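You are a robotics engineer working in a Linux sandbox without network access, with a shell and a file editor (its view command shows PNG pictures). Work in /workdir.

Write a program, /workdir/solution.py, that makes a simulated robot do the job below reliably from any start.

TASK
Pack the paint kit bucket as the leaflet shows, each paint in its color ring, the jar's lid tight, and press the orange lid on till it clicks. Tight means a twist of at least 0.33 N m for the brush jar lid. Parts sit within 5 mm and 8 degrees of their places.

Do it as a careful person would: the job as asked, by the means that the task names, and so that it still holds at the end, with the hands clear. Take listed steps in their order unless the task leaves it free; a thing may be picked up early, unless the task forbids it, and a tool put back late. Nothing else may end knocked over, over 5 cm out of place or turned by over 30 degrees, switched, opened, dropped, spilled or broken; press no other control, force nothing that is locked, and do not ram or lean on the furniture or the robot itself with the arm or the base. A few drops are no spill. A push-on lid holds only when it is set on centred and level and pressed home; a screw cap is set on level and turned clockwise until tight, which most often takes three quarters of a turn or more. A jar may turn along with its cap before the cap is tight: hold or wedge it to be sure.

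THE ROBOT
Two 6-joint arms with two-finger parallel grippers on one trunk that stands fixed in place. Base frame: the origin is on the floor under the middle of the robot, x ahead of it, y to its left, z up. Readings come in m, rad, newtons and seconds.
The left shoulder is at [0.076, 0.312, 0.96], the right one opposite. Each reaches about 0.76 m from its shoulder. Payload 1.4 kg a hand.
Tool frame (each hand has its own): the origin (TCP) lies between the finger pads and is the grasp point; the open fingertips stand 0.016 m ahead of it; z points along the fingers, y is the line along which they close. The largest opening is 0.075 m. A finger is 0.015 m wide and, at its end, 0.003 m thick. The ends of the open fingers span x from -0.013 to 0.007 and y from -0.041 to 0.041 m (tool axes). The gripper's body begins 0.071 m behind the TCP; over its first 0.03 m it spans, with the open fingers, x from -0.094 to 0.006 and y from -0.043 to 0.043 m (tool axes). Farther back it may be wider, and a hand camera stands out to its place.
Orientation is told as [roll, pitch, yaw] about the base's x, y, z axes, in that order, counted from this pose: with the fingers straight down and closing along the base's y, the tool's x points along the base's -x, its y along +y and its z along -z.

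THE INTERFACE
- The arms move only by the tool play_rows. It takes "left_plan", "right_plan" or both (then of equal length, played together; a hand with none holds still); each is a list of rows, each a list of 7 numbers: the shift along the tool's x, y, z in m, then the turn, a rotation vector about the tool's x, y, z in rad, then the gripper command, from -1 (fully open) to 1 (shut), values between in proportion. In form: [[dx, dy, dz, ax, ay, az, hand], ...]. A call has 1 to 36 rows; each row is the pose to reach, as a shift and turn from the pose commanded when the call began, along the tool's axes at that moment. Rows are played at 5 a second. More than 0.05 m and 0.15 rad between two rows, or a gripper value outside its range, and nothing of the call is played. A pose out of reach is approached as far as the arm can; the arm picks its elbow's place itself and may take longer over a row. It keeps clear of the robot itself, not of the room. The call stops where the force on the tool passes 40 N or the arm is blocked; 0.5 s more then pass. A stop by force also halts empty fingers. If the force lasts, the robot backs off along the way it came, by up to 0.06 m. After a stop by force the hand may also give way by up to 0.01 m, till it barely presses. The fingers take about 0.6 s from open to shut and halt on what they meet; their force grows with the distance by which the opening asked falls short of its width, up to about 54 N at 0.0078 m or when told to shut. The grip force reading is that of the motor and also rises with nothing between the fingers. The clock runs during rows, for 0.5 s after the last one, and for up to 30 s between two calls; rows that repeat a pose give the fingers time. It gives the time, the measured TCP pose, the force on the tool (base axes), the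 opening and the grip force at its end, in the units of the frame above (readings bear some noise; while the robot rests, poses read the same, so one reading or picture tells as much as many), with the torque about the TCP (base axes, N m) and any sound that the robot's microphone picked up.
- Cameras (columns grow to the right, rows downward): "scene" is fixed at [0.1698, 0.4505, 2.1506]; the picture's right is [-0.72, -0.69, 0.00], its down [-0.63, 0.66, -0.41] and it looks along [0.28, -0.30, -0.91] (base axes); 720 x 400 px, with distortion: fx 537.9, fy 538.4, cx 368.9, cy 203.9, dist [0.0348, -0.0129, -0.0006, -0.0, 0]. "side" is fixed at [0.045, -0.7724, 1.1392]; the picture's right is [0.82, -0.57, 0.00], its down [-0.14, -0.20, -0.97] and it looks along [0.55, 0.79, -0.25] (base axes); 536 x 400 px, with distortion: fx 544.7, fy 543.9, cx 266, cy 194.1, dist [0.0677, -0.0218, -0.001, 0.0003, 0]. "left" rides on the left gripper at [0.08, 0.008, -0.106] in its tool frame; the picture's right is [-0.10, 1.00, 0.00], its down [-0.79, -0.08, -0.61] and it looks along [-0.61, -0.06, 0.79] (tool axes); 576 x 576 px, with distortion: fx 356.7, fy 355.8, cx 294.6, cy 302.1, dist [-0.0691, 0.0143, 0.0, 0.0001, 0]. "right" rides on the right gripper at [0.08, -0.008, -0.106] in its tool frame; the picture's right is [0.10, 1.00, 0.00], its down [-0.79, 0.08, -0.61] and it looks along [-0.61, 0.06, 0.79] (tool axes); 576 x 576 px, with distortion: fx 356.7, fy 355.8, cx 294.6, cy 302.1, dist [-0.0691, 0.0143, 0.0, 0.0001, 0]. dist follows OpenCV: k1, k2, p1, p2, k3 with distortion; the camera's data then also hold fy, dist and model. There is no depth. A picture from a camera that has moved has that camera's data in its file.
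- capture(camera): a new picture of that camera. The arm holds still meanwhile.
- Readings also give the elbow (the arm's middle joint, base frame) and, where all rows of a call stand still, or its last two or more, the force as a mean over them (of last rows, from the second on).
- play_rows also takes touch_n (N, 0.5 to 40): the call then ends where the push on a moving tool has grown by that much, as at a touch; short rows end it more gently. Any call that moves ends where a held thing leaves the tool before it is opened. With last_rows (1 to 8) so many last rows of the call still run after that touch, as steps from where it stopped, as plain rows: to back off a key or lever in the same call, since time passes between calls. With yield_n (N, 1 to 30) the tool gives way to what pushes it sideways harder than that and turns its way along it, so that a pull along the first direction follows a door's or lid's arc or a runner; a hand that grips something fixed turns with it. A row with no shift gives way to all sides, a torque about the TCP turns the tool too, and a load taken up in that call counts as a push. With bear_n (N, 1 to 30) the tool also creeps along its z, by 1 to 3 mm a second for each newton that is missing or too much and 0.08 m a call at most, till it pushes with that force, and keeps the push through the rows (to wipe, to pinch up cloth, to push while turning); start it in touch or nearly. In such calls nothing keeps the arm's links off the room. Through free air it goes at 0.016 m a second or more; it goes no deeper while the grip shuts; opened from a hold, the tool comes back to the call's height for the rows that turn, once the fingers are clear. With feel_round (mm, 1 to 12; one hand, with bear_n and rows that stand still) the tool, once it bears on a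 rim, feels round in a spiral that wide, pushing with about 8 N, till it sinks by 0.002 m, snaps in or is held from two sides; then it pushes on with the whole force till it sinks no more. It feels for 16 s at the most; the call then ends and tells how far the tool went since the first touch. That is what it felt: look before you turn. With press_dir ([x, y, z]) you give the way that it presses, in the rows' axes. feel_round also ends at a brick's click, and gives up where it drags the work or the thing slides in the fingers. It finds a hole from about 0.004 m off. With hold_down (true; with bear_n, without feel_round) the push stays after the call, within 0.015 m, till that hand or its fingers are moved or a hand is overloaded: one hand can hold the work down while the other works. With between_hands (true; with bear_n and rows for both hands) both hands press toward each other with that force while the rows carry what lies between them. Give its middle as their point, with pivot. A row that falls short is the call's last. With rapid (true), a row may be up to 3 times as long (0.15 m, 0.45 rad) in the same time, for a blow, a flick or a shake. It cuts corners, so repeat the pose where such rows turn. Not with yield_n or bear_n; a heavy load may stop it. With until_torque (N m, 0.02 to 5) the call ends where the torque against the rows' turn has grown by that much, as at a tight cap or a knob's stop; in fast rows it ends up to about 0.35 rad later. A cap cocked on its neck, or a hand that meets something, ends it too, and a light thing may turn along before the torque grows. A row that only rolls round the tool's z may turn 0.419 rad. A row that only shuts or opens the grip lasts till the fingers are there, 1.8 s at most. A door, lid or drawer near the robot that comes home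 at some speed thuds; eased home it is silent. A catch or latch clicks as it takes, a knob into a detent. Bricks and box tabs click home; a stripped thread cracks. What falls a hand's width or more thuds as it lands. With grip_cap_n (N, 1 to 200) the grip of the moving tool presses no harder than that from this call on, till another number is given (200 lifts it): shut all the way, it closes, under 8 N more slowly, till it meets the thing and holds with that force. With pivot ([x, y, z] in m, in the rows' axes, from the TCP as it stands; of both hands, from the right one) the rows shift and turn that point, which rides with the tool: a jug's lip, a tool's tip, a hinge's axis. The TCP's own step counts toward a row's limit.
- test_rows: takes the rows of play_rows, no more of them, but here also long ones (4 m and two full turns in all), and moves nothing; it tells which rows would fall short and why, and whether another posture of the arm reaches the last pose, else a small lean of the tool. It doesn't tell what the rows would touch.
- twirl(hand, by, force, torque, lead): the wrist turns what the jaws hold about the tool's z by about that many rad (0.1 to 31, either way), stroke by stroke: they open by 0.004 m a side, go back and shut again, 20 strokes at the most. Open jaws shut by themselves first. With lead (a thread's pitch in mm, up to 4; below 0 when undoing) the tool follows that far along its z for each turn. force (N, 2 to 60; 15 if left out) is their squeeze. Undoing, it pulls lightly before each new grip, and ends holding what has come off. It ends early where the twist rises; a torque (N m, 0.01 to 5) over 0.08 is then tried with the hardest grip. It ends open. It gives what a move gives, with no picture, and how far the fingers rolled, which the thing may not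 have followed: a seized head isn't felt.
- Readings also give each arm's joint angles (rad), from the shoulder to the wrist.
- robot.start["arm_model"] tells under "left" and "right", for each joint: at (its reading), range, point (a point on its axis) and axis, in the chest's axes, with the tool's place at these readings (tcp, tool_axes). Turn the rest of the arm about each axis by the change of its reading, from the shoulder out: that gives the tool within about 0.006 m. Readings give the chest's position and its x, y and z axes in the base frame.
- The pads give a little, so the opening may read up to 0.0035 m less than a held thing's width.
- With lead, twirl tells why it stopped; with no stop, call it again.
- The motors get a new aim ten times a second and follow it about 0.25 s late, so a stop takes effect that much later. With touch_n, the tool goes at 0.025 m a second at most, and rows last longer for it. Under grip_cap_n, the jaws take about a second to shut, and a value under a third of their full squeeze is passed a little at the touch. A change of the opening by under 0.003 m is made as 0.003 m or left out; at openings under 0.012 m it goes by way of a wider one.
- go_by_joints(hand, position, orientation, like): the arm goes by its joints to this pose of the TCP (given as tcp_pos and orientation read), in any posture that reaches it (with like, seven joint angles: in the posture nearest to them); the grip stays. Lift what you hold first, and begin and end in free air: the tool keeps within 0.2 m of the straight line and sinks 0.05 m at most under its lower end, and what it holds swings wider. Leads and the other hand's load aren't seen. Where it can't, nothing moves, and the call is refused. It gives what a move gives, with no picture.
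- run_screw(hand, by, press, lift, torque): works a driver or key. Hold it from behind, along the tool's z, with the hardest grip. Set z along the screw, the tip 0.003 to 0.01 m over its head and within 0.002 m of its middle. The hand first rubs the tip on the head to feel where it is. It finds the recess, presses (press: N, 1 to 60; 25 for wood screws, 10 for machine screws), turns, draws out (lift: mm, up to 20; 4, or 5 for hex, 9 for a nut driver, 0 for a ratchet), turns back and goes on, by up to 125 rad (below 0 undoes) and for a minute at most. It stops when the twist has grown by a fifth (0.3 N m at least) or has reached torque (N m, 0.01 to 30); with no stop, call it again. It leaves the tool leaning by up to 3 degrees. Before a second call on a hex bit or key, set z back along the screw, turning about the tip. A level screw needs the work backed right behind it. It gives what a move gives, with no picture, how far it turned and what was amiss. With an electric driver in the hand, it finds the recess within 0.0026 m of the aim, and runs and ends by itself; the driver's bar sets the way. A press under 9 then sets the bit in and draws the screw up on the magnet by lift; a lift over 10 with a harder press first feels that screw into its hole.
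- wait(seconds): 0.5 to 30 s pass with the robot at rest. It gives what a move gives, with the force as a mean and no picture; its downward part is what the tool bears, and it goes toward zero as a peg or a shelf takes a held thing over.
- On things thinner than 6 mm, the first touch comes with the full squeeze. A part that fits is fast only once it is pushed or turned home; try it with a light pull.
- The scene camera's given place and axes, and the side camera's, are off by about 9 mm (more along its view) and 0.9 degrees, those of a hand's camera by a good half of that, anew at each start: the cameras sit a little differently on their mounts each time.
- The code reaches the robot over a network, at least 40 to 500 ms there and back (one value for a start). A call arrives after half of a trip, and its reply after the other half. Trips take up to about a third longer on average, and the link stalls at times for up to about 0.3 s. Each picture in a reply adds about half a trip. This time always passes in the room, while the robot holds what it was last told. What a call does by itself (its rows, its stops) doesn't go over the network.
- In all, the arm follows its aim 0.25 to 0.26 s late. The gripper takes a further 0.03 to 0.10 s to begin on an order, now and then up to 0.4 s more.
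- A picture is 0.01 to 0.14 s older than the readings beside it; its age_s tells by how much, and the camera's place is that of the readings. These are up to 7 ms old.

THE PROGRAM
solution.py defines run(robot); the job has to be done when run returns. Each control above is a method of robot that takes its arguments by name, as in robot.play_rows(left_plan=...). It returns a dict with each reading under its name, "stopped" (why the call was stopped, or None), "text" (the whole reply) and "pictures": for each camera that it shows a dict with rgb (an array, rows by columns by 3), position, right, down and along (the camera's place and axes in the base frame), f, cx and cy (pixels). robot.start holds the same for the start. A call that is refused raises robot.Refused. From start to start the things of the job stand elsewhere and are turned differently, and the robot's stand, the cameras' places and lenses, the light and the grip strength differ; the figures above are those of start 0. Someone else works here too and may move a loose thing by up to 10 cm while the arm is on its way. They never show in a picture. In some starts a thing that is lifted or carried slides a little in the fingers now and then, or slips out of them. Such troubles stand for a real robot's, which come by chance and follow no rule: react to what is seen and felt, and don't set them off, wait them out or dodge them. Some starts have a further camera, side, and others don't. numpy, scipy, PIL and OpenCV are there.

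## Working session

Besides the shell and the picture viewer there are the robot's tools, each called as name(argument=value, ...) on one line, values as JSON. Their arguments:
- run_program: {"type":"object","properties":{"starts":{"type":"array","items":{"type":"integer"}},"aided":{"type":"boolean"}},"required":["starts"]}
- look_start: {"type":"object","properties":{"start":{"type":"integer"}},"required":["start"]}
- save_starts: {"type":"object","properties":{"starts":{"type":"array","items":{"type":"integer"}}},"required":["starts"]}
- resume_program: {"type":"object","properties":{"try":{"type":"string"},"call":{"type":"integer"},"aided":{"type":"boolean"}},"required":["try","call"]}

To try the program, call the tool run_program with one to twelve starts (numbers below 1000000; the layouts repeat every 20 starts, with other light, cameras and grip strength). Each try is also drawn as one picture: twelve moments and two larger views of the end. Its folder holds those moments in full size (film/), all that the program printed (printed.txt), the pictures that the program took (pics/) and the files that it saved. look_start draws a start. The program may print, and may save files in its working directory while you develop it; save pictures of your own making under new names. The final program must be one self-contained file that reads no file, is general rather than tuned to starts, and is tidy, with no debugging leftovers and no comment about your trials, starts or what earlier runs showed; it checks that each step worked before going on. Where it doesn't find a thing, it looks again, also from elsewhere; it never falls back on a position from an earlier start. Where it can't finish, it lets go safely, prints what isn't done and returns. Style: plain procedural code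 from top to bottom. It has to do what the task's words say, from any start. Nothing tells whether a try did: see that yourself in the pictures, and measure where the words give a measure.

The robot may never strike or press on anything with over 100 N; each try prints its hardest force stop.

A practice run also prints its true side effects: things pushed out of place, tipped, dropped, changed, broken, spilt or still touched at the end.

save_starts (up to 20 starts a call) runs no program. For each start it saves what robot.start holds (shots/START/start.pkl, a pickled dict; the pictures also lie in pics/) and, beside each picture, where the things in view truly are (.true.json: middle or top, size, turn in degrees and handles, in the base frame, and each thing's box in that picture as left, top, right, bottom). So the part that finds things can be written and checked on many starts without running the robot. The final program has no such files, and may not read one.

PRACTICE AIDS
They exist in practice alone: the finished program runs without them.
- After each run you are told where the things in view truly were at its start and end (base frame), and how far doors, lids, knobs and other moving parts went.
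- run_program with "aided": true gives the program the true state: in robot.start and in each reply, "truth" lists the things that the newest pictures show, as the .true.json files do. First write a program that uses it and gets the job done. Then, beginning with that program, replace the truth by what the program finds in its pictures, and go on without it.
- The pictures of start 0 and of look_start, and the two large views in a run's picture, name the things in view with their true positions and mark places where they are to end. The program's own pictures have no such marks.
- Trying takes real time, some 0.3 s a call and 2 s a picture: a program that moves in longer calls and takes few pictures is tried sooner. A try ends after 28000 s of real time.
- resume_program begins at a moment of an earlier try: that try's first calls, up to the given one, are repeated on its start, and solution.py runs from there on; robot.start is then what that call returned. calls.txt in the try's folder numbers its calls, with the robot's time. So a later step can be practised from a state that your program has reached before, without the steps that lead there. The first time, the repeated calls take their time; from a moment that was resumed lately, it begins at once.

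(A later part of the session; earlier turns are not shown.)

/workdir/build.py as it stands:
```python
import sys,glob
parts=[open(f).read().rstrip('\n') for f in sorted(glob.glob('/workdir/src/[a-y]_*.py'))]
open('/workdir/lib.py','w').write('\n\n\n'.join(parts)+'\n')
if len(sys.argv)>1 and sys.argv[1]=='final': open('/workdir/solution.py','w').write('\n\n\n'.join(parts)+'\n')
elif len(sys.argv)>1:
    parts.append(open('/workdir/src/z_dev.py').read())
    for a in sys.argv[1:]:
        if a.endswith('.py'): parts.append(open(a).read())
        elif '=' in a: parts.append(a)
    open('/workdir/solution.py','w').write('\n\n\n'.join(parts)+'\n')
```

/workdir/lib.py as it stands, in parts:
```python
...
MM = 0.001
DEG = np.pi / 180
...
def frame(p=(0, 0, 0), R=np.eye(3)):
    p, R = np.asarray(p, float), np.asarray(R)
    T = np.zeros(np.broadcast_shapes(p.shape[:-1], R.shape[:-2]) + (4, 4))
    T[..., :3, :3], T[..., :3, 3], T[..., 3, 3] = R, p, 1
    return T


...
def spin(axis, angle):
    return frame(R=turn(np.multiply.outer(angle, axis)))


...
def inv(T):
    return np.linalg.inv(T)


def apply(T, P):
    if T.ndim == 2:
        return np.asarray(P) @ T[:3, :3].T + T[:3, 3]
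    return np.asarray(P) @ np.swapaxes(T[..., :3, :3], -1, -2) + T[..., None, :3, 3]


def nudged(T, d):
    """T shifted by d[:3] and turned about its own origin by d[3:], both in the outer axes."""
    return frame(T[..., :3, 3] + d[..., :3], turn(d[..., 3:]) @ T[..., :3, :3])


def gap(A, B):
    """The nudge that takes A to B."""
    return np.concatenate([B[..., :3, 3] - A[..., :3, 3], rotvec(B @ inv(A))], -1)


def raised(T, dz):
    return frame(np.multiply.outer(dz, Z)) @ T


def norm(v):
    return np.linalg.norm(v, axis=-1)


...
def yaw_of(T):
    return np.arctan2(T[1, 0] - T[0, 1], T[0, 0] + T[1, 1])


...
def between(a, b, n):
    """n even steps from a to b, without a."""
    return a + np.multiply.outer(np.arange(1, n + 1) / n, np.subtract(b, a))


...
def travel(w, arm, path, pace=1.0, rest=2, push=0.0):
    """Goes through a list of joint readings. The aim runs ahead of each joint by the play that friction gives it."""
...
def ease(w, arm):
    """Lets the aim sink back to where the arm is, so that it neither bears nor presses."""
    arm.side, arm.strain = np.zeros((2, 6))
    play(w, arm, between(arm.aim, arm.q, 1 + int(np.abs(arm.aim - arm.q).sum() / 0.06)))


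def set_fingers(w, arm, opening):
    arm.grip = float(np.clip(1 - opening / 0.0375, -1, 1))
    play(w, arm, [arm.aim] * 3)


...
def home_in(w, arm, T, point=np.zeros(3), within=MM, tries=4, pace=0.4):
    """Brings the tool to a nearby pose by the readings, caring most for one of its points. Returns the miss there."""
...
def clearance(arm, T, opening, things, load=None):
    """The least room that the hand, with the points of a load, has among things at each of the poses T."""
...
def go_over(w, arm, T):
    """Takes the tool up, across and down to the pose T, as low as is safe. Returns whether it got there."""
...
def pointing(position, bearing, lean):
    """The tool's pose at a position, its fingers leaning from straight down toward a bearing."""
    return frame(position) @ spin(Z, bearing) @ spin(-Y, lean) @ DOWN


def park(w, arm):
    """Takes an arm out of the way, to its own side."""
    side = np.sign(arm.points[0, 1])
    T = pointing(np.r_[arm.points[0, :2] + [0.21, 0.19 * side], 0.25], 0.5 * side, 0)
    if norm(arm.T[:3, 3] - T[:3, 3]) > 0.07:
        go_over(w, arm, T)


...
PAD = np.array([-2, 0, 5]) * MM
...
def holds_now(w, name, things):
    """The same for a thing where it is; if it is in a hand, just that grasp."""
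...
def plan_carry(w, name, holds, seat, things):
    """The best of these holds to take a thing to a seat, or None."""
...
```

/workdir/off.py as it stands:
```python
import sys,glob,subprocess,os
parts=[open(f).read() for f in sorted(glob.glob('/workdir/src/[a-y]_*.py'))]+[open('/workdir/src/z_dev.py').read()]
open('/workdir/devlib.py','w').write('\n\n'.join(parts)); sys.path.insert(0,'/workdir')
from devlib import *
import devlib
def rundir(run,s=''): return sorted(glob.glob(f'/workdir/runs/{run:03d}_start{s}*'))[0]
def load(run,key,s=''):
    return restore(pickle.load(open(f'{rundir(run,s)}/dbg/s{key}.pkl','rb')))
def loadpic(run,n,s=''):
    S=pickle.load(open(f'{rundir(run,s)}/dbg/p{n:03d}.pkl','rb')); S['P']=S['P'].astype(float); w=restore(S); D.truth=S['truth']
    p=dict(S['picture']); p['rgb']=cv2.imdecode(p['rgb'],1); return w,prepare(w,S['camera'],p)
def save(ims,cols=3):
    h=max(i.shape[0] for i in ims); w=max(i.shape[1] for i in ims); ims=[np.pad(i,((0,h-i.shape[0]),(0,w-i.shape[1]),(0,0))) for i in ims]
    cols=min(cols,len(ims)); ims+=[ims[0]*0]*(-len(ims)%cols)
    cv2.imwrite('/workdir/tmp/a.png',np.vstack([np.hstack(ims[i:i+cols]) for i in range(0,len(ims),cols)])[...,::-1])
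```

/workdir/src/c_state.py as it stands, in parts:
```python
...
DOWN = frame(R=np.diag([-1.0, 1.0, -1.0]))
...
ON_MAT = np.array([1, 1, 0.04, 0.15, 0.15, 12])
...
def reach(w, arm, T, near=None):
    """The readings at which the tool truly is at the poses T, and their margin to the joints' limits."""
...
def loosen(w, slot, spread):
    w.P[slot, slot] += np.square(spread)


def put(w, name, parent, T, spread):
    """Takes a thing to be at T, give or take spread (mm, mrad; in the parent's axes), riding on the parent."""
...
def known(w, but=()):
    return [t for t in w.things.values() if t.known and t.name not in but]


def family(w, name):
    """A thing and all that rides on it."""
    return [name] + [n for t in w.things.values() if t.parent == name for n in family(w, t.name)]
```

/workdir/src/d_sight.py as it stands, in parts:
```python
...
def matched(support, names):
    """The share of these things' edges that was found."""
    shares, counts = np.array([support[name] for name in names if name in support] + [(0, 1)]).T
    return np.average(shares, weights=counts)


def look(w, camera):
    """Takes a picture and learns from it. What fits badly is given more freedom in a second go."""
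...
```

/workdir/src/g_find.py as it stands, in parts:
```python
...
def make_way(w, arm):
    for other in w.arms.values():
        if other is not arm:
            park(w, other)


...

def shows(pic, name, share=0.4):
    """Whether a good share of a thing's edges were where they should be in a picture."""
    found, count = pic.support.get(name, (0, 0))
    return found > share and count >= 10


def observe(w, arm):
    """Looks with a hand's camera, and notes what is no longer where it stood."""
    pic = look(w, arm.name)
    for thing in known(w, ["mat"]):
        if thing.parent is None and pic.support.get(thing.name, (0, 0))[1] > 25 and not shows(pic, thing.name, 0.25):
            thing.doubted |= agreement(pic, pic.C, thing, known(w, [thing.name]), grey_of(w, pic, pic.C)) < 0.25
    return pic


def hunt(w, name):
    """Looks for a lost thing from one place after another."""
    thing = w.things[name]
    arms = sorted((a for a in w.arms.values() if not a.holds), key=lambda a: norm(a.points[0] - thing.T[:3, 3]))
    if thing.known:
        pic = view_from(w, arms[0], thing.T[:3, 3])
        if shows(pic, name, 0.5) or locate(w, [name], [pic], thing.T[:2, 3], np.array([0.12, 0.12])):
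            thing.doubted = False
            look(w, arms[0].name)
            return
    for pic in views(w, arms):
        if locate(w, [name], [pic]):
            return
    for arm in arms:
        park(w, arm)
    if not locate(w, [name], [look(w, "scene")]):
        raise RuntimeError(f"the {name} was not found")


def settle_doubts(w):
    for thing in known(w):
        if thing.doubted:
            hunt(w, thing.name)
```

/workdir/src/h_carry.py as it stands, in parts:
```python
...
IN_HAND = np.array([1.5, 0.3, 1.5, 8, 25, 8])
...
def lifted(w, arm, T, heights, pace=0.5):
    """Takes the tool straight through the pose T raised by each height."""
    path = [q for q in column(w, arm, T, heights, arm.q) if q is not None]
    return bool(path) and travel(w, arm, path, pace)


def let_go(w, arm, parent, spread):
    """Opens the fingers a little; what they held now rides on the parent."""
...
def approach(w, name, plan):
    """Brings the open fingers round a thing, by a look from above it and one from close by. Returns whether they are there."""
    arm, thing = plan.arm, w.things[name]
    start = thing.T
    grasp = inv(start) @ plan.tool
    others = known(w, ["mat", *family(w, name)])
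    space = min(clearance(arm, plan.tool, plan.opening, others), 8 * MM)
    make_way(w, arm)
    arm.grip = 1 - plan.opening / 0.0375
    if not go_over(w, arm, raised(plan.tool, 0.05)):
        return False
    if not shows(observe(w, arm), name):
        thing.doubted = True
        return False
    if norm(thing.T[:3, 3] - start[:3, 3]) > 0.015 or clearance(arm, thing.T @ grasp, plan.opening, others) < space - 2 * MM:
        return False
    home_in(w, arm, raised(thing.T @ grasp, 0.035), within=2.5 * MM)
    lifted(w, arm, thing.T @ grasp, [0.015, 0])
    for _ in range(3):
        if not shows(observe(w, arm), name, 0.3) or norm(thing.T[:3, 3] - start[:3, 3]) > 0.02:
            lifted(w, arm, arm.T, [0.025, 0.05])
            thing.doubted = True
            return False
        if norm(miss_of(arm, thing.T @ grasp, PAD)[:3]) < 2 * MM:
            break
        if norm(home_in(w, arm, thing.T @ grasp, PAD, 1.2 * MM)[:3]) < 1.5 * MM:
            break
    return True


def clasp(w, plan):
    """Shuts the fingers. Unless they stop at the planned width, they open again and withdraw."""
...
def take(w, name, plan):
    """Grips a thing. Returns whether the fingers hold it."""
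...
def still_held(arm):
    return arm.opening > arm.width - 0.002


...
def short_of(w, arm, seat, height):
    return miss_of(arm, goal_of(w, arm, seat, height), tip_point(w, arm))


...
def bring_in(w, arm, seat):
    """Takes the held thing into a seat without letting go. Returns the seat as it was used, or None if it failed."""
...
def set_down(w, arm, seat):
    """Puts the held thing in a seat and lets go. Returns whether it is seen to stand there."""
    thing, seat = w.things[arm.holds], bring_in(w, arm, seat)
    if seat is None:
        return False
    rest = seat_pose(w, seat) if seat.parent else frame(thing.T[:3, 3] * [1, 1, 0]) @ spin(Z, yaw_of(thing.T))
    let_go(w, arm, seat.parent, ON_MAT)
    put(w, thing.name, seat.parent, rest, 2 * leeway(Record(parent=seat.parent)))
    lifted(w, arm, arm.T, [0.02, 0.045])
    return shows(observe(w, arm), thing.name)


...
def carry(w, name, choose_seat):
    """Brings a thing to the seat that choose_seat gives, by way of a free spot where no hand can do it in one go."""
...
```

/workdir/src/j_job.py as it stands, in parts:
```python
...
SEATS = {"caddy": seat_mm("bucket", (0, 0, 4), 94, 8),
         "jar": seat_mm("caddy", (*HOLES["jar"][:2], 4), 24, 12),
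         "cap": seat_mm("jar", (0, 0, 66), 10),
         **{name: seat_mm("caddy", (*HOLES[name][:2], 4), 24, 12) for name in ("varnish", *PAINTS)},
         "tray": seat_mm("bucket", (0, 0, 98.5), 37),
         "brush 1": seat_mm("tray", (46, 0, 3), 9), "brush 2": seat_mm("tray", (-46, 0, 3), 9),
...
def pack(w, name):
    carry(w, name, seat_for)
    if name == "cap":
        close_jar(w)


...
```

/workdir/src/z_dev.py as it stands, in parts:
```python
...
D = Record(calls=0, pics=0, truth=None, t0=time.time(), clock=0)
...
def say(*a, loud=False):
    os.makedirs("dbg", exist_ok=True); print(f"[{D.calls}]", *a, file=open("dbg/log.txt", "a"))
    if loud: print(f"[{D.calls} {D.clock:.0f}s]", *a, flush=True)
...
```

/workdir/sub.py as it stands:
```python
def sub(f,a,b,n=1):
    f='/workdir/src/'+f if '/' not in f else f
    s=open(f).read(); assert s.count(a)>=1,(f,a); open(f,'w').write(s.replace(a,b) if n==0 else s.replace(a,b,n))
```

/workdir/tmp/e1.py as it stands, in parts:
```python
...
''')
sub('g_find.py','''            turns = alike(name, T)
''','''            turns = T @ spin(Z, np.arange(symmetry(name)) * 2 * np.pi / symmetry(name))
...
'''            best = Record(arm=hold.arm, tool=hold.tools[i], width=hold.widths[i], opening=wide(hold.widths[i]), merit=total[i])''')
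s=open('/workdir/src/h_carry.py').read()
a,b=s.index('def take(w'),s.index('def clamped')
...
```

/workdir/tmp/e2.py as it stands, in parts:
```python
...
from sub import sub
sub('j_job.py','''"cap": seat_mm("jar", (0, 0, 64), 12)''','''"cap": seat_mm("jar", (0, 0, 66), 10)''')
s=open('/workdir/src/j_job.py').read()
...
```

```bash
cd /workdir; ./lg 22 | cut -c1-200
```

```text
[353] == STEP 16 pack cap real 0
[353] take cap at [564.9 -426.8 -0.1] right merit 4.9 lean 10 bearing 90
[357] look 94 r all 0.74 | cap 0.72/65 err [-5.2 -4.9 1.9] tilt 0.0/0
[363] look 95 r all 0.67 | cap 0.58/69 err [-5.2 -5. 1.8] tilt 0.0/0
[366] shut 43.9
[366] take -> True
[366] set cap w 43.9 on jar [415.1 -90.9 73.9]
[370] look 96 r all 0.72 low:jar0.4/61 | cap 0.70/47 err [0.9 0.7 1.7] rel tilt 4.3/6
[372] look 97 r all 0.71 | cap 0.55/47 err [1. 0.9 0.4] rel tilt 0.9/2
[373] lower False aside [0. 0.] from [1. 0.5 15.4] to [-1.2 -1. 7.8] drop 0 Fz 1.5->10.1
[375] look 98 r all 0.72 | cap 0.62/47 err [1.5 1. -0.6] rel tilt 0.8/2
[376] lower False aside [0.7 0.6] from [-2.4 -1.4 9.4] to [-0.1 0.4 7.6] drop 0 Fz 3.6->8.3
[378] look 99 r all 0.75 | cap 0.57/47 err [1.4 1. 0. ] rel tilt 0.7/2
[379] lower False aside [2. 0.4] from [-0.4 -0.4 9. ] to [1.2 0.4 7.4] drop 0 Fz 4.0->8.9
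[381] look 100 r all 0.73 | cap 0.57/47 err [1.3 1.3 -0. ] rel tilt 0.8/2
[382] lower False aside [-0.2 1.1] from [0.5 0. 9. ] to [0.8 0.9 7.3] drop 0 Fz 4.6->6.0
[384] look 101 r all 0.74 | cap 0.60/47 err [1. 1.4 0. ] rel tilt 1.0/2
[385] lower False aside [-0.2 -1.4] from [0.3 0.1 9. ] to [0.5 0.5 7.6] drop 0 Fz 4.4->11.1
[387] look 102 r all 0.76 | cap 0.60/47 err [0.6 0.2 0.2] rel tilt 1.0/2
[388] lower False aside [0.6 0.4] from [0. -0.1 9.2] to [0.8 0.7 7.7] drop 0 Fz 4.1->9.3
[390] look 103 r all 0.75 | cap 0.55/47 err [0.7 0.2 0.1] rel tilt 1.2/2
[391] lower False aside [-2.3 -1. ] from [0.1 0. 9.1] to [0.1 0.3 6.7] drop 0 Fz 3.1->10.9
[393] look 104 r all 0.73 | cap 0.55/47 err [0.1 -0. 0.3] rel tilt 1.6/2
[394] lower True aside [0.3 -2.2] from [-0.4 -0.2 9.3] to [-1.2 0.5 0.7] drop 0 Fz 2.6->5.5
[398] look 105 r all 0.76 | cap 0.72/67 err [-0.8 1.8 -0.2] rel tilt 0.3/0
[398] set_down -> True
[402] look 106 r all 0.71 | cap 0.67/67 err [-1. 1.7 0.1] rel tilt 0.4/0
[405] look 107 r all 0.59 | cap 0.61/64 err [-1. 1.7 0.2] rel tilt 0.8/0
[408] shut 43.6
[413] look 108 r all 0.55 | cap 0.62/52 err [-1. 1.4 -0. ] rel tilt 0.5/0
[415] shut 43.9
[420] look 109 r all 0.57 | cap 0.69/54 err [-0.9 2.2 -0.1] rel tilt 0.4/0
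[423] shut 43.9
[428] look 110 r all 0.55 | cap 0.60/55 err [-1.1 1.3 0.8] rel tilt 0.5/0
[431] shut 43.6
[436] look 111 r all 0.55 | cap 0.62/56 err [-1.2 1.2 0.8] rel tilt 0.5/0
[440] shut 43.9
[445] look 112 r all 0.54 | cap 0.62/52 err [-0.9 1. 0.8] rel tilt 0.3/0
[450] shut 44.2
[455] look 113 r all 0.57 | cap 0.62/53 err [0.5 2.3 0.8] rel tilt 0.4/0
[458] shut 43.6
[463] look 114 r all 0.53 | cap 0.58/53 err [0.1 1.7 0.8] rel tilt 0.4/0
[467] shut 43.6
[472] look 115 r all 0.59 | cap 0.73/52 err [0.2 1.6 0.7] rel tilt 0.5/0
[475] shut 43.9
[480] look 116 r all 0.61 | cap 0.64/50 err [1.5 1.6 0.8] rel tilt 0.9/0
[483] shut 43.9
[490] meet
[491] look 117 l all 0.72 | cap 0.63/54 err [-0.5 0.1 1. ] rel tilt 33.3/34
[492] look 118 r all 0.73 low:cap0.1/45,jar0.1/19,yellow0.3/45 | cap 0.11/45 err [-0.6 0.2 1.1] rel tilt 33.3/34
[498] look 119 l all 0.62 low:cap0.2/50 | cap 0.24/50 err [0.9 0.3 1.4] rel tilt 32.3/35
[499] look 120 r all 0.55 low:blue0.3/57,jar0.1/19,orange0.0/45,purple0.0/45,red0.2/57,varnish0.3/35,yellow0.0/45 | cap 0.76/45 err [-1.4 2. 0.6] rel tilt 33.6/35
[500] look 121 s all 0.47 low:brush 10.0/61,brush 20.2/57,caddy0.1/227,cap0.0/38,dauber 10.2/48,dauber 20.1/49,jar0.2/31 | cap 0.00/38 err [-1.4 2. 0.6] rel tilt 33.6/35
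[502] shut 40.3
[503] free 0.02 left 0.0403 | cap-jar [-12. -14. 28.] rel 22 tilt 34/34 jar y165 cad [423. -43.] y-103
[505] twist 0.17 L -0.19 o 43.9 40.3 | cap-jar [-12. -14. 28.] rel 20 tilt 33/34 jar y165 cad [423. -43.] y-103
[507] twist 0.25 L -0.18 o 43.9 40.3 | cap-jar [-12. -14. 28.] rel 17 tilt 33/33 jar y165 cad [423. -43.] y-103
[509] twist 0.31 L -0.27 o 43.9 40.3 | cap-jar [-12. -14. 28.] rel 15 tilt 33/33 jar y165 cad [423. -43.] y-103
[511] twist 0.37 L -0.31 o 43.9 40.3 | cap-jar [-12. -14. 29.] rel 12 tilt 33/33 jar y165 cad [423. -43.] y-103
[513] twist 0.41 L -0.32 o 43.9 40.3 | cap-jar [-12. -14. 28.] rel 10 tilt 33/33 jar y165 cad [423. -43.] y-103
[515] twist 0.45 L -0.41 o 43.9 40.3 | cap-jar [-12. -14. 28.] rel 8 tilt 33/33 jar y164 cad [423. -43.] y-103
[517] twist 0.55 L -0.47 o 43.9 39.9 | cap-jar [-12. -14. 28.] rel 6 tilt 33/33 jar y164 cad [423. -43.] y-103
[520] released | cap-jar [-12. -14. 28.] rel 6 tilt 33/33 jar y164 cad [423. -43.] y-103
[522] set jar w 43.9 on caddy [369.5 -105. 7.5]
[525] look 122 r all 0.78 low:jar0.1/20 | cap 0.73/45 err [1.1 1.2 2. ] rel tilt 4.2/6
[527] look 123 r all 0.71 low:jar0.0/20 | cap 0.61/46 err [0.6 1.2 0. ] rel tilt 1.7/1
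[530] look 124 r all 0.69 | cap 0.62/47 err [0.7 1. 0.4] rel tilt 1.8/0
[532] lower True aside [0. 0.] from [-0.5 0.2 28.3] to [0.1 -0.7 4.3] drop 12 Fz -0.5->0.8
[536] look 125 r all 0.73 | cap 0.60/68 err [0.3 0.9 -0.4] rel tilt 3.6/0
[536] set_down -> False
[536] take jar at [367.6 -104.5 7.6] right merit 4.4 lean 10 bearing 31
[540] look 126 r all 0.76 | jar 0.57/7 err [-0.7 -1.4 -0.4] rel tilt 0.7/0
[540] take -> False
[540] hunt jar
[544] look 127 r all 0.79 | jar 0.00/0 err [-0.7 -1.5 -0.4] rel tilt 0.7/0
[544] locate -> []
[546] look 128 r all 0.82 | jar 0.00/0 err [-0.7 -1.4 -0.4] rel tilt 0.7/0
[546] locate -> []
[548] look 129 r all 0.79 | jar 0.00/0 err [-0.9 -1.6 -0.5] rel tilt 0.6/0
[548] locate -> []
[551] look 130 l all 0.73 | jar 0.00/0 err [-1. -1.6 -0.4] rel tilt 0.6/0
[551] locate -> []
[553] look 131 l all 0.76 | jar 0.60/10 err [-1. -1.9 0.1] rel tilt 0.7/0
[553] locate -> []
[555] look 132 s all 0.70 low:caddy0.4/240 | jar 0.00/0 err [-1.1 -1.9 0. ] rel tilt 0.8/0
[555] locate -> []
[555] ion.py", line 1553, in close_jar
 carry(w, "jar", seat_for)
 ~~~~~^^^^^^^^^^^^^^^^^^^^
 File "solution.py", line 1459, in carry
 settle_doubts(w)
 ~~~~~~~~~~~~~^^^
 File "solution.py", line 1241, in settle_doubts
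 hunt(w, thing.name)
 ~~~~^^^^^^^^^^^^^^^
 File "solution.py", line 1692, in g
 r = f(w, *a, **k); say(name, "->", show(r)); return r
 File "solution.py", line 1235, in hunt
 raise RuntimeError(f"the {name} was not found")
RuntimeError: the jar was not found

[555] END real 327
```

```bash
cd /workdir; python m.py 22 98 107 116 117 119 120 k=0.85
```

```text
(no output)
```

View /workdir/tmp/a.png

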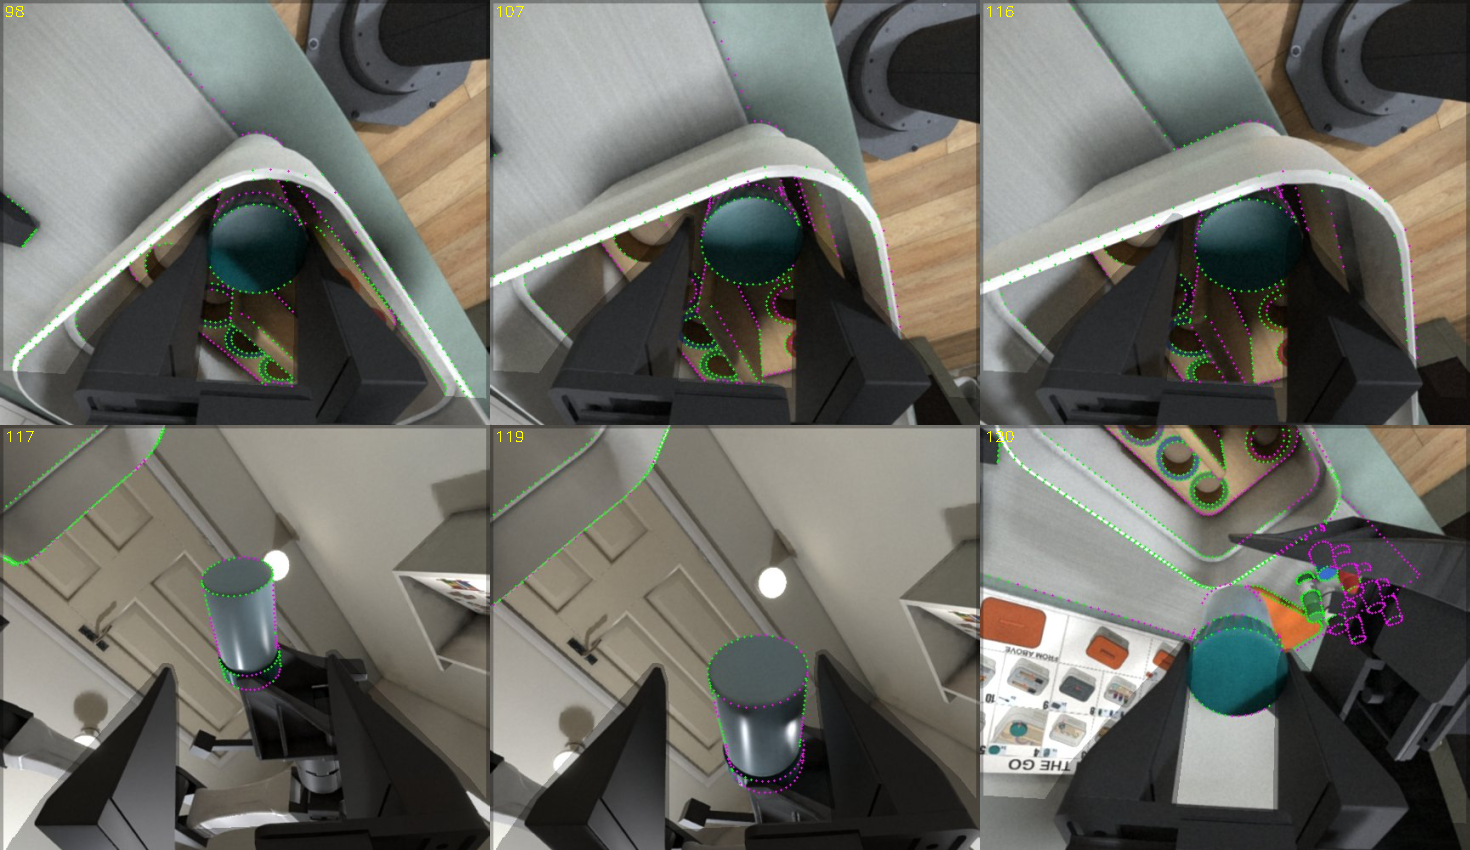

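```bash
cd /workdir
cat > src/i_lids.py <<'E'
# ---------------------------------------------------------------- the jar's lid

TIGHT = 0.55
MEETING = frame((0.44, -0.01, 0.235)) @ spin(Z, 45 * DEG) @ spin(-Y, 35 * DEG)


def swing(w, arm, T, axis, start, end, push=0.0, pace=0.6):
    """Takes the tool through the pose T, turned about the z axis of a frame from one angle to another."""
    poses = axis @ spin(Z, between(start, end, 1 + int(abs(end - start) / 0.15))) @ inv(axis) @ T
    return travel(w, arm, [arm.q, *reach(w, arm, poses, arm.q)[0]], pace, push=push)


def screw_down(w):
    """Turns the lid down in short strokes, pressing so that the jar stays. Returns whether the fingers still hold it."""
    arm, cap, stroke = w.arms["right"], w.things["cap"], 30 * DEG
    tool = pointing(apply(cap.T, [0, 0, 0.012]), yaw_of(w.things["bucket"].T) + 60 * DEG, -8 * DEG) @ frame(-PAD)
    plan, grasp = Record(arm=arm, tool=tool, width=0.045, opening=0.051), inv(cap.T) @ tool
    if not approach(w, "cap", plan) or not clasp(w, plan):
        return False
    tool, axis = cap.T @ grasp, frame(cap.T[:3, 3])
    for _ in range(11):
        swing(w, arm, tool, axis, 0, -stroke, push=17)
        ease(w, arm)
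        set_fingers(w, arm, plan.opening)
        swing(w, arm, tool, axis, -stroke, 0)
        if not clasp(w, plan):
            return False
    loosen(w, w.things["bucket"].slot, 4 * MM * ON_MAT)
    put(w, "cap", "jar", raised(cap.T, -2 * MM), IN_HAND)
    return shows(observe(w, arm), ["cap"])


def twist_of(w, arm, axis):
    """The torque with which the hand turns clockwise about the z axis of a frame, as the motors tell it."""
    return np.array(w.reply[arm.name + "_torque"]) @ axis[:3, 2]


def twist_tight(w, arm, jar, free):
    """Turns the lid of the held jar, gripping anew as needed, till the torque is there. Returns whether it is."""
    for _ in range(10):
        start = arm.T
        for _ in range(14):
            swing(w, arm, arm.T, jar.T, 0, -3 * DEG, pace=0.3)
            if twist_of(w, arm, jar.T) - free > TIGHT:
                print(f"the jar's lid is tight: {twist_of(w, arm, jar.T) - free:.2f} N m")
                return True
        ease(w, arm)
        set_fingers(w, arm, 0.056)
        swing(w, arm, start, jar.T, -35 * DEG, 0)
        set_fingers(w, arm, 0)
        if not still_held(arm):
            break
    return False


def tighten(w):
    """Lifts the jar by its lid, holds it with the other hand and twists. Returns whether the lid is tight."""
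    right, left, jar = w.arms["right"], w.arms["left"], w.things["jar"]
    put(w, "jar", "right", jar.T, IN_HAND)
    right.holds, grasp = "jar", inv(jar.T) @ right.T
    lifted(w, right, right.T, between(0, 0.15, 6))
    turned = spin(Z, 15 * DEG + yaw_of(grasp @ DOWN))
    travel(w, right, reach(w, right, MEETING @ inv(turned) @ grasp, right.q)[0], 0.6)
    hold = turned @ pointing([0, 0, 0.024], -110 * DEG, 100 * DEG) @ frame(-PAD)
    left.grip = -1.0
    go_over(w, left, jar.T @ hold @ frame(-0.08 * Z))
    tight = False
    if shows(look(w, "left"), ["jar"]):
        hold = jar.T @ hold
        home_in(w, left, hold @ frame(-0.06 * Z), within=2 * MM)
        travel(w, left, reach(w, left, hold @ frame(np.outer([-0.03, 0], Z)), left.q)[0], 0.5)
        swing(w, right, right.T, jar.T, 0, -5 * DEG, pace=0.3)
        free = twist_of(w, right, jar.T)
        set_fingers(w, left, 0)
        tight = abs(left.opening - 0.041) < 0.004 and twist_tight(w, right, jar, free)
        ease(w, right)
        set_fingers(w, left, 0.075)
        travel(w, left, reach(w, left, hold @ frame(np.outer([-0.03, -0.09], Z)), left.q)[0], 0.7)
    park(w, left)
    loosen(w, jar.slot, IN_HAND * MM)
    return tight


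def close_jar(w):
    if screw_down(w):
        tighten(w)
    carry(w, "jar", seat_for)


# ---------------------------------------------------------------- the bucket's lid

def draw_near(w):
    """Hooks two open fingers behind the lid's handle and draws it over the mat toward the robot."""
    lid = w.things["lid"]
    arm = w.arms["left" if lid.T[1, 3] > 0 else "right"]
    leans = np.arange(25, 65, 3) * DEG
    hooks = np.array([pointing([0.014 + 0.02 * np.tan(a), 0, 0.022], 0, a) @ frame([-7 * MM, 0, -14 * MM]) for a in leans])
    fine = np.min([reach(w, arm, raised(lid.T @ hooks, dz))[1] for dz in (0, 0.05)], 0) > 0.08
    hook = hooks[fine.argmax()]
    make_way(w, arm)
    arm.grip = 1 - 0.06 / 0.0375
    start = lid.T
    if not go_over(w, arm, raised(lid.T @ hook, 0.05)) or not shows(observe(w, arm), ["lid"]):
        lid.doubted = True
    if lid.doubted or norm(lid.T[:3, 3] - start[:3, 3]) > 0.015:
        return
    home_in(w, arm, raised(lid.T @ hook, 0.035), within=2 * MM)
    lifted(w, arm, lid.T @ hook, [0.015, 0])
    home_in(w, arm, lid.T @ hook, within=1.5 * MM)
    goal = frame([0.485, np.sign(lid.T[1, 3]) * 0.28, 0])
    way = nudged(lid.T, between(np.zeros(6), gap(lid.T, goal @ frame(-0.008 * X)), 10))
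    travel(w, arm, reach(w, arm, way @ hook, arm.q)[0], 0.3)
    lifted(w, arm, frame(0.006 * X) @ arm.T, [0, 0.025, 0.05])
    put(w, "lid", None, goal, 8 * ON_MAT * [1, 1, 1, 1, 1, 0.4])
    observe(w, arm)


def close_bucket(w):
    for _ in range(4):
        settle_doubts(w)
        things = known(w, ["lid"])
        plan = plan_carry(w, "lid", holds_now(w, "lid", things), SEATS["lid"], things)
        if not plan:
            draw_near(w)
        elif take(w, "lid", plan):
            arm = plan.arm
            seat = bring_in(w, arm, SEATS["lid"])
            say("seat", seat is not None); tr2(w)
            for push in (8, 14, 20, 26, 32):
                travel(w, arm, [arm.q], push=push); say(push, short_of(w, arm, SEATS["lid"], 0) * 1e3, ft(w, arm)); tr2(w)
            let_go(w, arm, "bucket", IN_HAND)
            lifted(w, arm, arm.T, [0.02, 0.045]); observe(w, arm); tr2(w)
            park(w, arm)
            return
E
cat > tmp/xh.py <<'E'
def tru(w, cam="right"):
    w.robot.capture(camera=cam); L = D.truth["things"] if isinstance(D.truth, dict) else D.truth
    return {e["name"]: e for e in L}
def ft(w, arm):
    r = w.reply; return f"F{np.array(r[arm.name + '_ft_force'])} Mz {r[arm.name + '_torque'][2]:.2f} b{yaw_of(arm.T @ DOWN) / DEG:.0f} o{arm.opening * 1e3:.1f}"
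def tr2(w):
    E = tru(w, "scene"); say("   ", [(np.array(E[k]["centre"]) * 1e3, E[k]["yaw"], E[k]["tilt"]) for k in ("paint kit lid", "paint kit bucket") if k in E])
E
cat > tmp/e3.py <<'E'
import sys; sys.path.insert(0,'/workdir')
from sub import sub
sub('g_find.py','''def shows(pic, name, share=0.4):
    """Whether a good share of a thing's edges were where they should be in a picture."""
    found, count = pic.support.get(name, (0, 0))
    return found > share and count >= 10
''','''def shows(pic, names, share=0.4):
    """Whether a good share of these things' edges were where they should be in a picture."""
    return matched(pic.support, names) > share and sum(pic.support.get(name, (0, 0))[1] for name in names) >= 10
''')
sub('g_find.py','not shows(pic, thing.name, 0.25)','not shows(pic, [thing.name], 0.25)')
sub('g_find.py','shows(pic, name, 0.5)','shows(pic, family(w, name), 0.5)')
sub('h_carry.py','shows(observe(w, arm), name','shows(observe(w, arm), family(w, name)',0)
sub('h_carry.py','shows(observe(w, arm), thing.name)','shows(observe(w, arm), family(w, thing.name))')
sub('j_job.py','''    carry(w, name, seat_for)
    if name == "cap":''','''    if name == "lid":
        return close_bucket(w)
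    carry(w, name, seat_for)
    if name == "cap":''')
E
python tmp/e3.py; python build.py dev VERB=1 tmp/xh.py; python - <<'E'
import sys; sys.path.insert(0,'/workdir')
from off import *
w=load(15,16); lid=w.things['lid']; arm=w.arms['left']
leans = np.arange(25, 65, 3) * DEG
hooks = np.array([pointing([0.014 + 0.02 * np.tan(a), 0, 0.022], 0, a) @ frame([-7 * MM, 0, -14 * MM]) for a in leans])
np.set_printoptions(precision=2)
print(lid.T[:3,3],yaw_of(lid.T),np.min([reach(w, arm, raised(lid.T @ hooks, dz))[1] for dz in (0, 0.05)], 0), clearance(arm,lid.T@hooks,0.06,[lid])*1e3)
for x in (0.485,0.47,0.5):
  goal=frame([x,0.28,0]); print(reach(w,arm,goal@hooks)[1])
  put(w,'lid',None,goal,ON_MAT); things=[w.things[n] for n in('mat','bucket')]
  p=plan_carry(w,'lid',holds_now(w,'lid',things),SEATS['lid'],things); print(p and (p.arm.name,p.merit,np.arccos(-p.tool[2,2])/DEG,yaw_of(p.tool@DOWN)/DEG))
E
```

```text
[ 0.67  0.28 -0.  ] -0.012704385693537738 [-1.   -1.   -1.   -1.   -1.    0.18  0.37  0.51  0.61  0.7   0.77  0.83  0.87  0.9 ] [  7.     6.87   6.87   6.66   6.56   6.33   6.23   5.99   5.97   5.64   4.49  -2.99 -10.39 -16.15]
[1.2  1.26 1.19 1.13 1.07 1.01 0.96 0.91 0.87 0.83 0.8  0.77 0.7  0.6 ]
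('left', np.float64(5.461833843500709), np.float64(29.99999999999999), np.float64(-89.99999999999999))
[1.24 1.17 1.11 1.05 0.99 0.94 0.89 0.84 0.8  0.76 0.73 0.7  0.65 0.55]
('left', np.float64(5.461833843500709), np.float64(29.99999999999999), np.float64(-89.99999999999999))
[1.16 1.25 1.27 1.21 1.14 1.09 1.03 0.98 0.94 0.9  0.87 0.84 0.74 0.64]
('left', np.float64(5.461833843500709), np.float64(29.99999999999999), np.float64(-89.99999999999999))
```

run_program(starts=[1,2,3], aided=true)

```text
start 1: the program ran to its end; ended at 490 s after 157 calls; force stops 0; side effects: none; picture: runs/023_start1/film.png
truly, at the start (base frame, m): paint caddy middle [0.505, -0.29, 0.791], turned -90.0 degrees; travel paint middle [0.455, 0.253, 0.79], turned -16.0 degrees; travel paint middle [0.525, 0.385, 0.79], turned 95.0 degrees; travel paint middle [0.455, 0.385, 0.79], turned -90.0 degrees; travel paint middle [0.525, 0.253, 0.79], turned 169.0 degrees; travel paint middle [0.455, 0.187, 0.79], turned 21.0 degrees; travel paint middle [0.455, 0.319, 0.79], turned -53.0 degrees; varnish bottle middle [0.525, 0.319, 0.79], turned -10.0 degrees; brush jar middle [0.525, 0.187, 0.787], turned -90.0 degrees; brush tray middle [0.68, -0.295, 0.766], turned -90.0 degrees; short foam brush middle [0.445, -0.01, 0.757], turned -90.0 degrees; sponge dauber middle [0.45, -0.14, 0.764], turned -90.0 degrees; short foam brush middle [0.5, -0.01, 0.757], turned -90.0 degrees; sponge dauber middle [0.515, -0.14, 0.764], turned -90.0 degrees; brush jar lid middle [0.455, 0.13, 0.757], turned -90.0 degrees; paint kit lid middle [0.665, 0.285, 0.768], turned -90.0 degrees
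truly, at the end (base frame, m): paint caddy middle [0.505, -0.29, 0.791], turned -90.0 degrees; travel paint middle [0.455, 0.253, 0.79], turned -16.0 degrees; travel paint middle [0.525, 0.385, 0.79], turned 95.0 degrees; travel paint middle [0.455, 0.385, 0.79], turned -90.0 degrees; travel paint middle [0.525, 0.253, 0.79], turned 169.0 degrees; travel paint middle [0.455, 0.187, 0.79], turned 21.0 degrees; travel paint middle [0.455, 0.319, 0.79], turned -53.0 degrees; varnish bottle middle [0.525, 0.319, 0.79], turned -10.0 degrees; brush jar middle [0.525, 0.187, 0.787], turned -90.0 degrees; brush tray middle [0.68, -0.295, 0.766], turned -90.0 degrees; short foam brush middle [0.411, -0.326, 0.757], turned -89.0 degrees; sponge dauber middle [0.45, -0.14, 0.764], turned -90.0 degrees; short foam brush middle [0.456, -0.43, 0.757], turned -180.0 degrees; sponge dauber middle [0.513, -0.139, 0.764], turned -88.0 degrees; brush jar lid middle [0.415, 0.417, 0.757], turned 91.0 degrees; paint kit lid middle [0.665, 0.285, 0.768], turned -90.0 degrees
[157 490s] n run
    say(f"== STEP {i} {action.__name__[:4]} {name} real {time.time() - D.t0:.0f}"); action(w, name)
                                                                                    ~~~~~~^^^^^^^^^
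  File "solution.py", line 1648, in clear_for_bucket
    carry(w, name, waiting_spot)
    ~~~~~^^^^^^^^^^^^^^^^^^^^^^^
  File "solution.py", line 1469, in carry
    raise RuntimeError(f"the {name} could not be brought to its place")
RuntimeError: the dauber 1 could not be brought to its place

[157 490s] END real 569

start 2: the program ran to its end; ended at 390 s after 161 calls; force stops 0; side effects: none; picture: runs/023_start2/film.png
truly, at the start (base frame, m): paint caddy middle [0.505, -0.29, 0.791], turned -90.0 degrees; travel paint middle [0.455, 0.253, 0.79], turned -16.0 degrees; travel paint middle [0.525, 0.385, 0.79], turned 95.0 degrees; travel paint middle [0.455, 0.385, 0.79], turned -90.0 degrees; travel paint middle [0.525, 0.253, 0.79], turned 169.0 degrees; travel paint middle [0.455, 0.187, 0.79], turned 21.0 degrees; travel paint middle [0.455, 0.319, 0.79], turned -53.0 degrees; varnish bottle middle [0.525, 0.319, 0.79], turned -10.0 degrees; brush jar middle [0.525, 0.187, 0.787], turned -90.0 degrees; brush tray middle [0.68, -0.295, 0.766], turned -90.0 degrees; short foam brush middle [0.445, -0.01, 0.757], turned -90.0 degrees; sponge dauber middle [0.45, -0.14, 0.764], turned -90.0 degrees; short foam brush middle [0.5, -0.01, 0.757], turned -90.0 degrees; sponge dauber middle [0.515, -0.14, 0.764], turned -90.0 degrees; brush jar lid middle [0.455, 0.13, 0.757], turned -90.0 degrees; paint kit lid middle [0.665, 0.285, 0.768], turned -90.0 degrees
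truly, at the end (base frame, m): paint caddy middle [0.505, -0.29, 0.791], turned -90.0 degrees; travel paint middle [0.455, 0.253, 0.79], turned -16.0 degrees; travel paint middle [0.525, 0.385, 0.79], turned 95.0 degrees; travel paint middle [0.455, 0.385, 0.79], turned -90.0 degrees; travel paint middle [0.525, 0.253, 0.79], turned 169.0 degrees; travel paint middle [0.455, 0.187, 0.79], turned 21.0 degrees; travel paint middle [0.455, 0.319, 0.79], turned -53.0 degrees; varnish bottle middle [0.525, 0.319, 0.79], turned -10.0 degrees; brush jar middle [0.525, 0.187, 0.787], turned -90.0 degrees; brush tray middle [0.68, -0.295, 0.766], turned -90.0 degrees; short foam brush middle [0.458, -0.425, 0.757], turned 179.0 degrees; sponge dauber middle [0.45, -0.14, 0.764], turned -90.0 degrees; short foam brush middle [0.414, -0.258, 0.757], turned -89.0 degrees; sponge dauber middle [0.514, -0.142, 0.764], turned -87.0 degrees; brush jar lid middle [0.455, 0.13, 0.757], turned -90.0 degrees; paint kit lid middle [0.665, 0.285, 0.768], turned -90.0 degrees
[161 390s] n run
    say(f"== STEP {i} {action.__name__[:4]} {name} real {time.time() - D.t0:.0f}"); action(w, name)
                                                                                    ~~~~~~^^^^^^^^^
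  File "solution.py", line 1648, in clear_for_bucket
    carry(w, name, waiting_spot)
    ~~~~~^^^^^^^^^^^^^^^^^^^^^^^
  File "solution.py", line 1469, in carry
    raise RuntimeError(f"the {name} could not be brought to its place")
RuntimeError: the dauber 1 could not be brought to its place

[161 390s] END real 470

start 3: the program ran to its end; ended at 477 s after 195 calls; force stops 0; side effects: none; picture: runs/023_start3/film.png
truly, at the start (base frame, m): paint caddy middle [0.505, -0.29, 0.791], turned -90.0 degrees; travel paint middle [0.455, 0.253, 0.79], turned -16.0 degrees; travel paint middle [0.525, 0.385, 0.79], turned 95.0 degrees; travel paint middle [0.455, 0.385, 0.79], turned -90.0 degrees; travel paint middle [0.525, 0.253, 0.79], turned 169.0 degrees; travel paint middle [0.455, 0.187, 0.79], turned 21.0 degrees; travel paint middle [0.455, 0.319, 0.79], turned -53.0 degrees; varnish bottle middle [0.525, 0.319, 0.79], turned -10.0 degrees; brush jar middle [0.525, 0.187, 0.787], turned -90.0 degrees; brush tray middle [0.68, -0.295, 0.766], turned -90.0 degrees; short foam brush middle [0.445, -0.01, 0.757], turned -90.0 degrees; sponge dauber middle [0.45, -0.14, 0.764], turned -90.0 degrees; short foam brush middle [0.5, -0.01, 0.757], turned -90.0 degrees; sponge dauber middle [0.515, -0.14, 0.764], turned -90.0 degrees; brush jar lid middle [0.455, 0.13, 0.757], turned -90.0 degrees; paint kit lid middle [0.665, 0.285, 0.768], turned -90.0 degrees
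truly, at the end (base frame, m): paint caddy middle [0.505, -0.29, 0.791], turned -90.0 degrees; travel paint middle [0.455, 0.253, 0.79], turned -16.0 degrees; travel paint middle [0.525, 0.385, 0.79], turned 95.0 degrees; travel paint middle [0.455, 0.385, 0.79], turned -90.0 degrees; travel paint middle [0.525, 0.253, 0.79], turned 169.0 degrees; travel paint middle [0.455, 0.187, 0.79], turned 21.0 degrees; travel paint middle [0.455, 0.319, 0.79], turned -53.0 degrees; varnish bottle middle [0.525, 0.319, 0.79], turned -10.0 degrees; brush jar middle [0.525, 0.187, 0.787], turned -90.0 degrees; brush tray middle [0.68, -0.295, 0.766], turned -90.0 degrees; short foam brush middle [0.411, -0.323, 0.757], turned -89.0 degrees; sponge dauber middle [0.457, -0.139, 0.764], turned -92.0 degrees; short foam brush middle [0.46, -0.426, 0.757], turned -178.0 degrees; sponge dauber middle [0.515, -0.14, 0.764], turned -90.0 degrees; brush jar lid middle [0.455, 0.13, 0.757], turned -90.0 degrees; paint kit lid middle [0.665, 0.285, 0.768], turned -90.0 degrees
[195 477s] n run
    say(f"== STEP {i} {action.__name__[:4]} {name} real {time.time() - D.t0:.0f}"); action(w, name)
                                                                                    ~~~~~~^^^^^^^^^
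  File "solution.py", line 1648, in clear_for_bucket
    carry(w, name, waiting_spot)
    ~~~~~^^^^^^^^^^^^^^^^^^^^^^^
  File "solution.py", line 1469, in carry
    raise RuntimeError(f"the {name} could not be brought to its place")
RuntimeError: the dauber 1 could not be brought to its place

[195 477s] END real 543
```

```bash
cd /workdir; ls runs | tail -4; for d in $(ls runs | tail -3); do echo $d; grep -E "STEP|END" runs/$d/dbg/log.txt | tail -2; ls -l --time-style=full-iso runs/$d/dbg/p001.pkl runs/$d/dbg/log.txt | cut -c30-; done
```

```text
022_start0
023_start1
023_start2
023_start3
023_start1
    say(f"== STEP {i} {action.__name__[:4]} {name} real {time.time() - D.t0:.0f}"); action(w, name)
[157] END real 569
23 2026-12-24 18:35:11.695122391 +0000 runs/023_start1/dbg/log.txt
00 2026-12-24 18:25:46.958052523 +0000 runs/023_start1/dbg/p001.pkl
023_start2
    say(f"== STEP {i} {action.__name__[:4]} {name} real {time.time() - D.t0:.0f}"); action(w, name)
[161] END real 470
61 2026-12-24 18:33:31.102893843 +0000 runs/023_start2/dbg/log.txt
66 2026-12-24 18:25:44.733616771 +0000 runs/023_start2/dbg/p001.pkl
023_start3
    say(f"== STEP {i} {action.__name__[:4]} {name} real {time.time() - D.t0:.0f}"); action(w, name)
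[195] END real 543
10 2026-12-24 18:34:44.988497509 +0000 runs/023_start3/dbg/log.txt
20 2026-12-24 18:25:46.115537971 +0000 runs/023_start3/dbg/p001.pkl
```

```bash
cd /workdir; ./lg 23 1 | cut -c1-170 | sed -n '1,400p' | grep -v locate | tail -75 | head -50
```

```text
[31] take brush 2 at [439.8 -17.4 0.1] right merit 5.3 lean 0 bearing 88
[35] look 11 r all 0.74 | brush 2 0.71/96 err [-3.5 -7.3 -2.8] tilt 0.0/0
[38] look 12 r all 0.68 | brush 2 0.73/95 err [-3.5 -7.3 -2.7] tilt 0.0/0
[39] shut 14.7
[39] take -> True
[39] set brush 2 w 14.7 on None [400.3 -331. 0. ]
[42] look 13 r all 0.78 low:dauber 20.0/22 | brush 2 0.59/44 err [-8.5 -5.6 -1.6] tilt 1.6/1
[47] look 14 r all 0.68 | brush 2 0.48/46 err [-9.3 -6.5 -1.4] tilt 0.4/2
[48] lower True aside [0. 0.] from [2.6 0.4 5.3] to [0.4 -0.4 1.1] drop 0 Fz 2.4->3.5
[52] look 15 r all 0.70 | brush 2 0.43/81 err [-8.9 -6.9 -1.6] tilt 0.0/0
[52] set_down -> True
[52] == STEP 2 clea cap real 215
[52] take cap at [453.5 124.4 -0.2] left merit 5.6 lean 0 bearing -77
[56] look 16 l all 0.59 | cap 0.83/64 err [0.2 -5.7 -2.1] tilt 0.0/0
[59] look 17 l all 0.48 low:jar0.3/18 | cap 0.69/42 err [0.2 -5.7 -2.1] tilt 0.0/0
[60] shut 44.0
[60] take -> True
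[60] set cap w 44.0 on None [422.6 413. 0. ]
[65] look 18 l all 0.63 | cap 0.87/45 err [8. -4.4 0. ] tilt 0.4/1
[68] look 19 l all 0.66 low:orange0.3/16 | cap 0.84/45 err [7.4 -4.7 -1.4] tilt 0.6/1
[69] lower True aside [0. 0.] from [0.7 0.2 5.9] to [-1.3 -0. 0.3] drop 0 Fz 0.9->4.3
[73] look 20 l all 0.68 | cap 0.84/70 err [7.6 -4.2 -1.1] tilt 0.0/0
[73] set_down -> True
[73] == STEP 3 clea dauber 1 real 284
[73] take dauber 1 at [508.8 -147.9 -0. ] right merit 5.6 lean 0 bearing -78
[78] look 21 r all 0.86 | dauber 1 0.82/77 err [-4.1 -8.6 -0.4] tilt 0.0/0
[81] look 22 r all 0.78 | dauber 1 0.69/64 err [-4. -8.7 -0.3] tilt 0.0/0
[82] shut 7.7
[84] take -> False
[84] take dauber 1 at [508.9 -148.6 0.1] right merit 5.6 lean 0 bearing -78
[88] look 23 r all 0.84 | dauber 1 0.81/77 err [-4.2 -8.8 -0.3] tilt 0.0/0
[91] look 24 r all 0.74 | dauber 1 0.59/70 err [-4.1 -8.9 -0.2] tilt 0.0/0
[92] shut 7.5
[94] take -> False
[94] take dauber 1 at [506.7 -148.7 0.1] right merit 5.7 lean 8 bearing -48
[98] look 25 r all 0.84 | dauber 1 0.76/78 err [-3.6 -8.8 -0.3] tilt 0.0/0
[101] look 26 r all 0.77 | dauber 1 0.59/69 err [-3.5 -8.8 -0.2] tilt 0.0/0
[102] shut 7.5
[104] take -> False
[104] take dauber 1 at [505.3 -148.6 0.1] right merit 5.7 lean 8 bearing -48
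[108] look 27 r all 0.84 | dauber 1 0.72/78 err [-4. -9.1 -0.2] tilt 0.0/0
[111] look 28 r all 0.77 | dauber 1 0.58/73 err [-3.9 -9.1 -0.2] tilt 0.0/0
[112] shut 7.5
[114] take -> False
[114] take dauber 1 at [504.9 -148.9 0.1] right merit 5.7 lean 8 bearing -48
[118] look 29 r all 0.85 | dauber 1 0.74/78 err [-3.6 -9.1 -0.2] tilt 0.1/0
[121] look 30 r all 0.75 | dauber 1 0.50/66 err [-3.5 -9. -0.1] tilt 0.1/0
[125] shut 7.5
[127] take -> False
[127] take dauber 1 at [506.4 -149. 0.1] right merit 5.7 lean 8 bearing -48
```

```bash
cd /workdir; python m.py 23 s=start1 21 22 30 crop=170,150,430,410 k=2 raw; ./lg 23 2 | grep shut | tr '\n' ' ';  ./lg 23 3 | grep shut | tr '\n' ' '; ./lg 15 | grep -E "shut|take d"|head -20
```

```text
[20] shut 14.6 [56] shut 14.5 [76] shut 7.7 [90] shut 7.5 [103] shut 7.5 [113] shut 7.5 [123] shut 7.5 [133] shut 7.7 [143] shut 7.5 [159] shut 7.5 [32] shut 14.4 [55] shut 14.4 [81] shut 7.4 [124] shut 7.4 [137] shut 7.4 [153] shut 7.4 [165] shut 7.4 [193] shut 7.4 [54] shut 14.5
[82] shut 14.5
[103] shut 43.6
[115] take dauber 1 at [446.2 -144.5 0.1] right merit 5.7 lean 8 bearing 0
[124] shut 7.6
[136] take dauber 2 at [511.2 -145.2 -0.1] right merit 5.7 lean 8 bearing -48
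[148] shut 7.3
[184] shut 2.6
[273] shut 9.6
[296] shut 37.3
[364] shut 43.9
```

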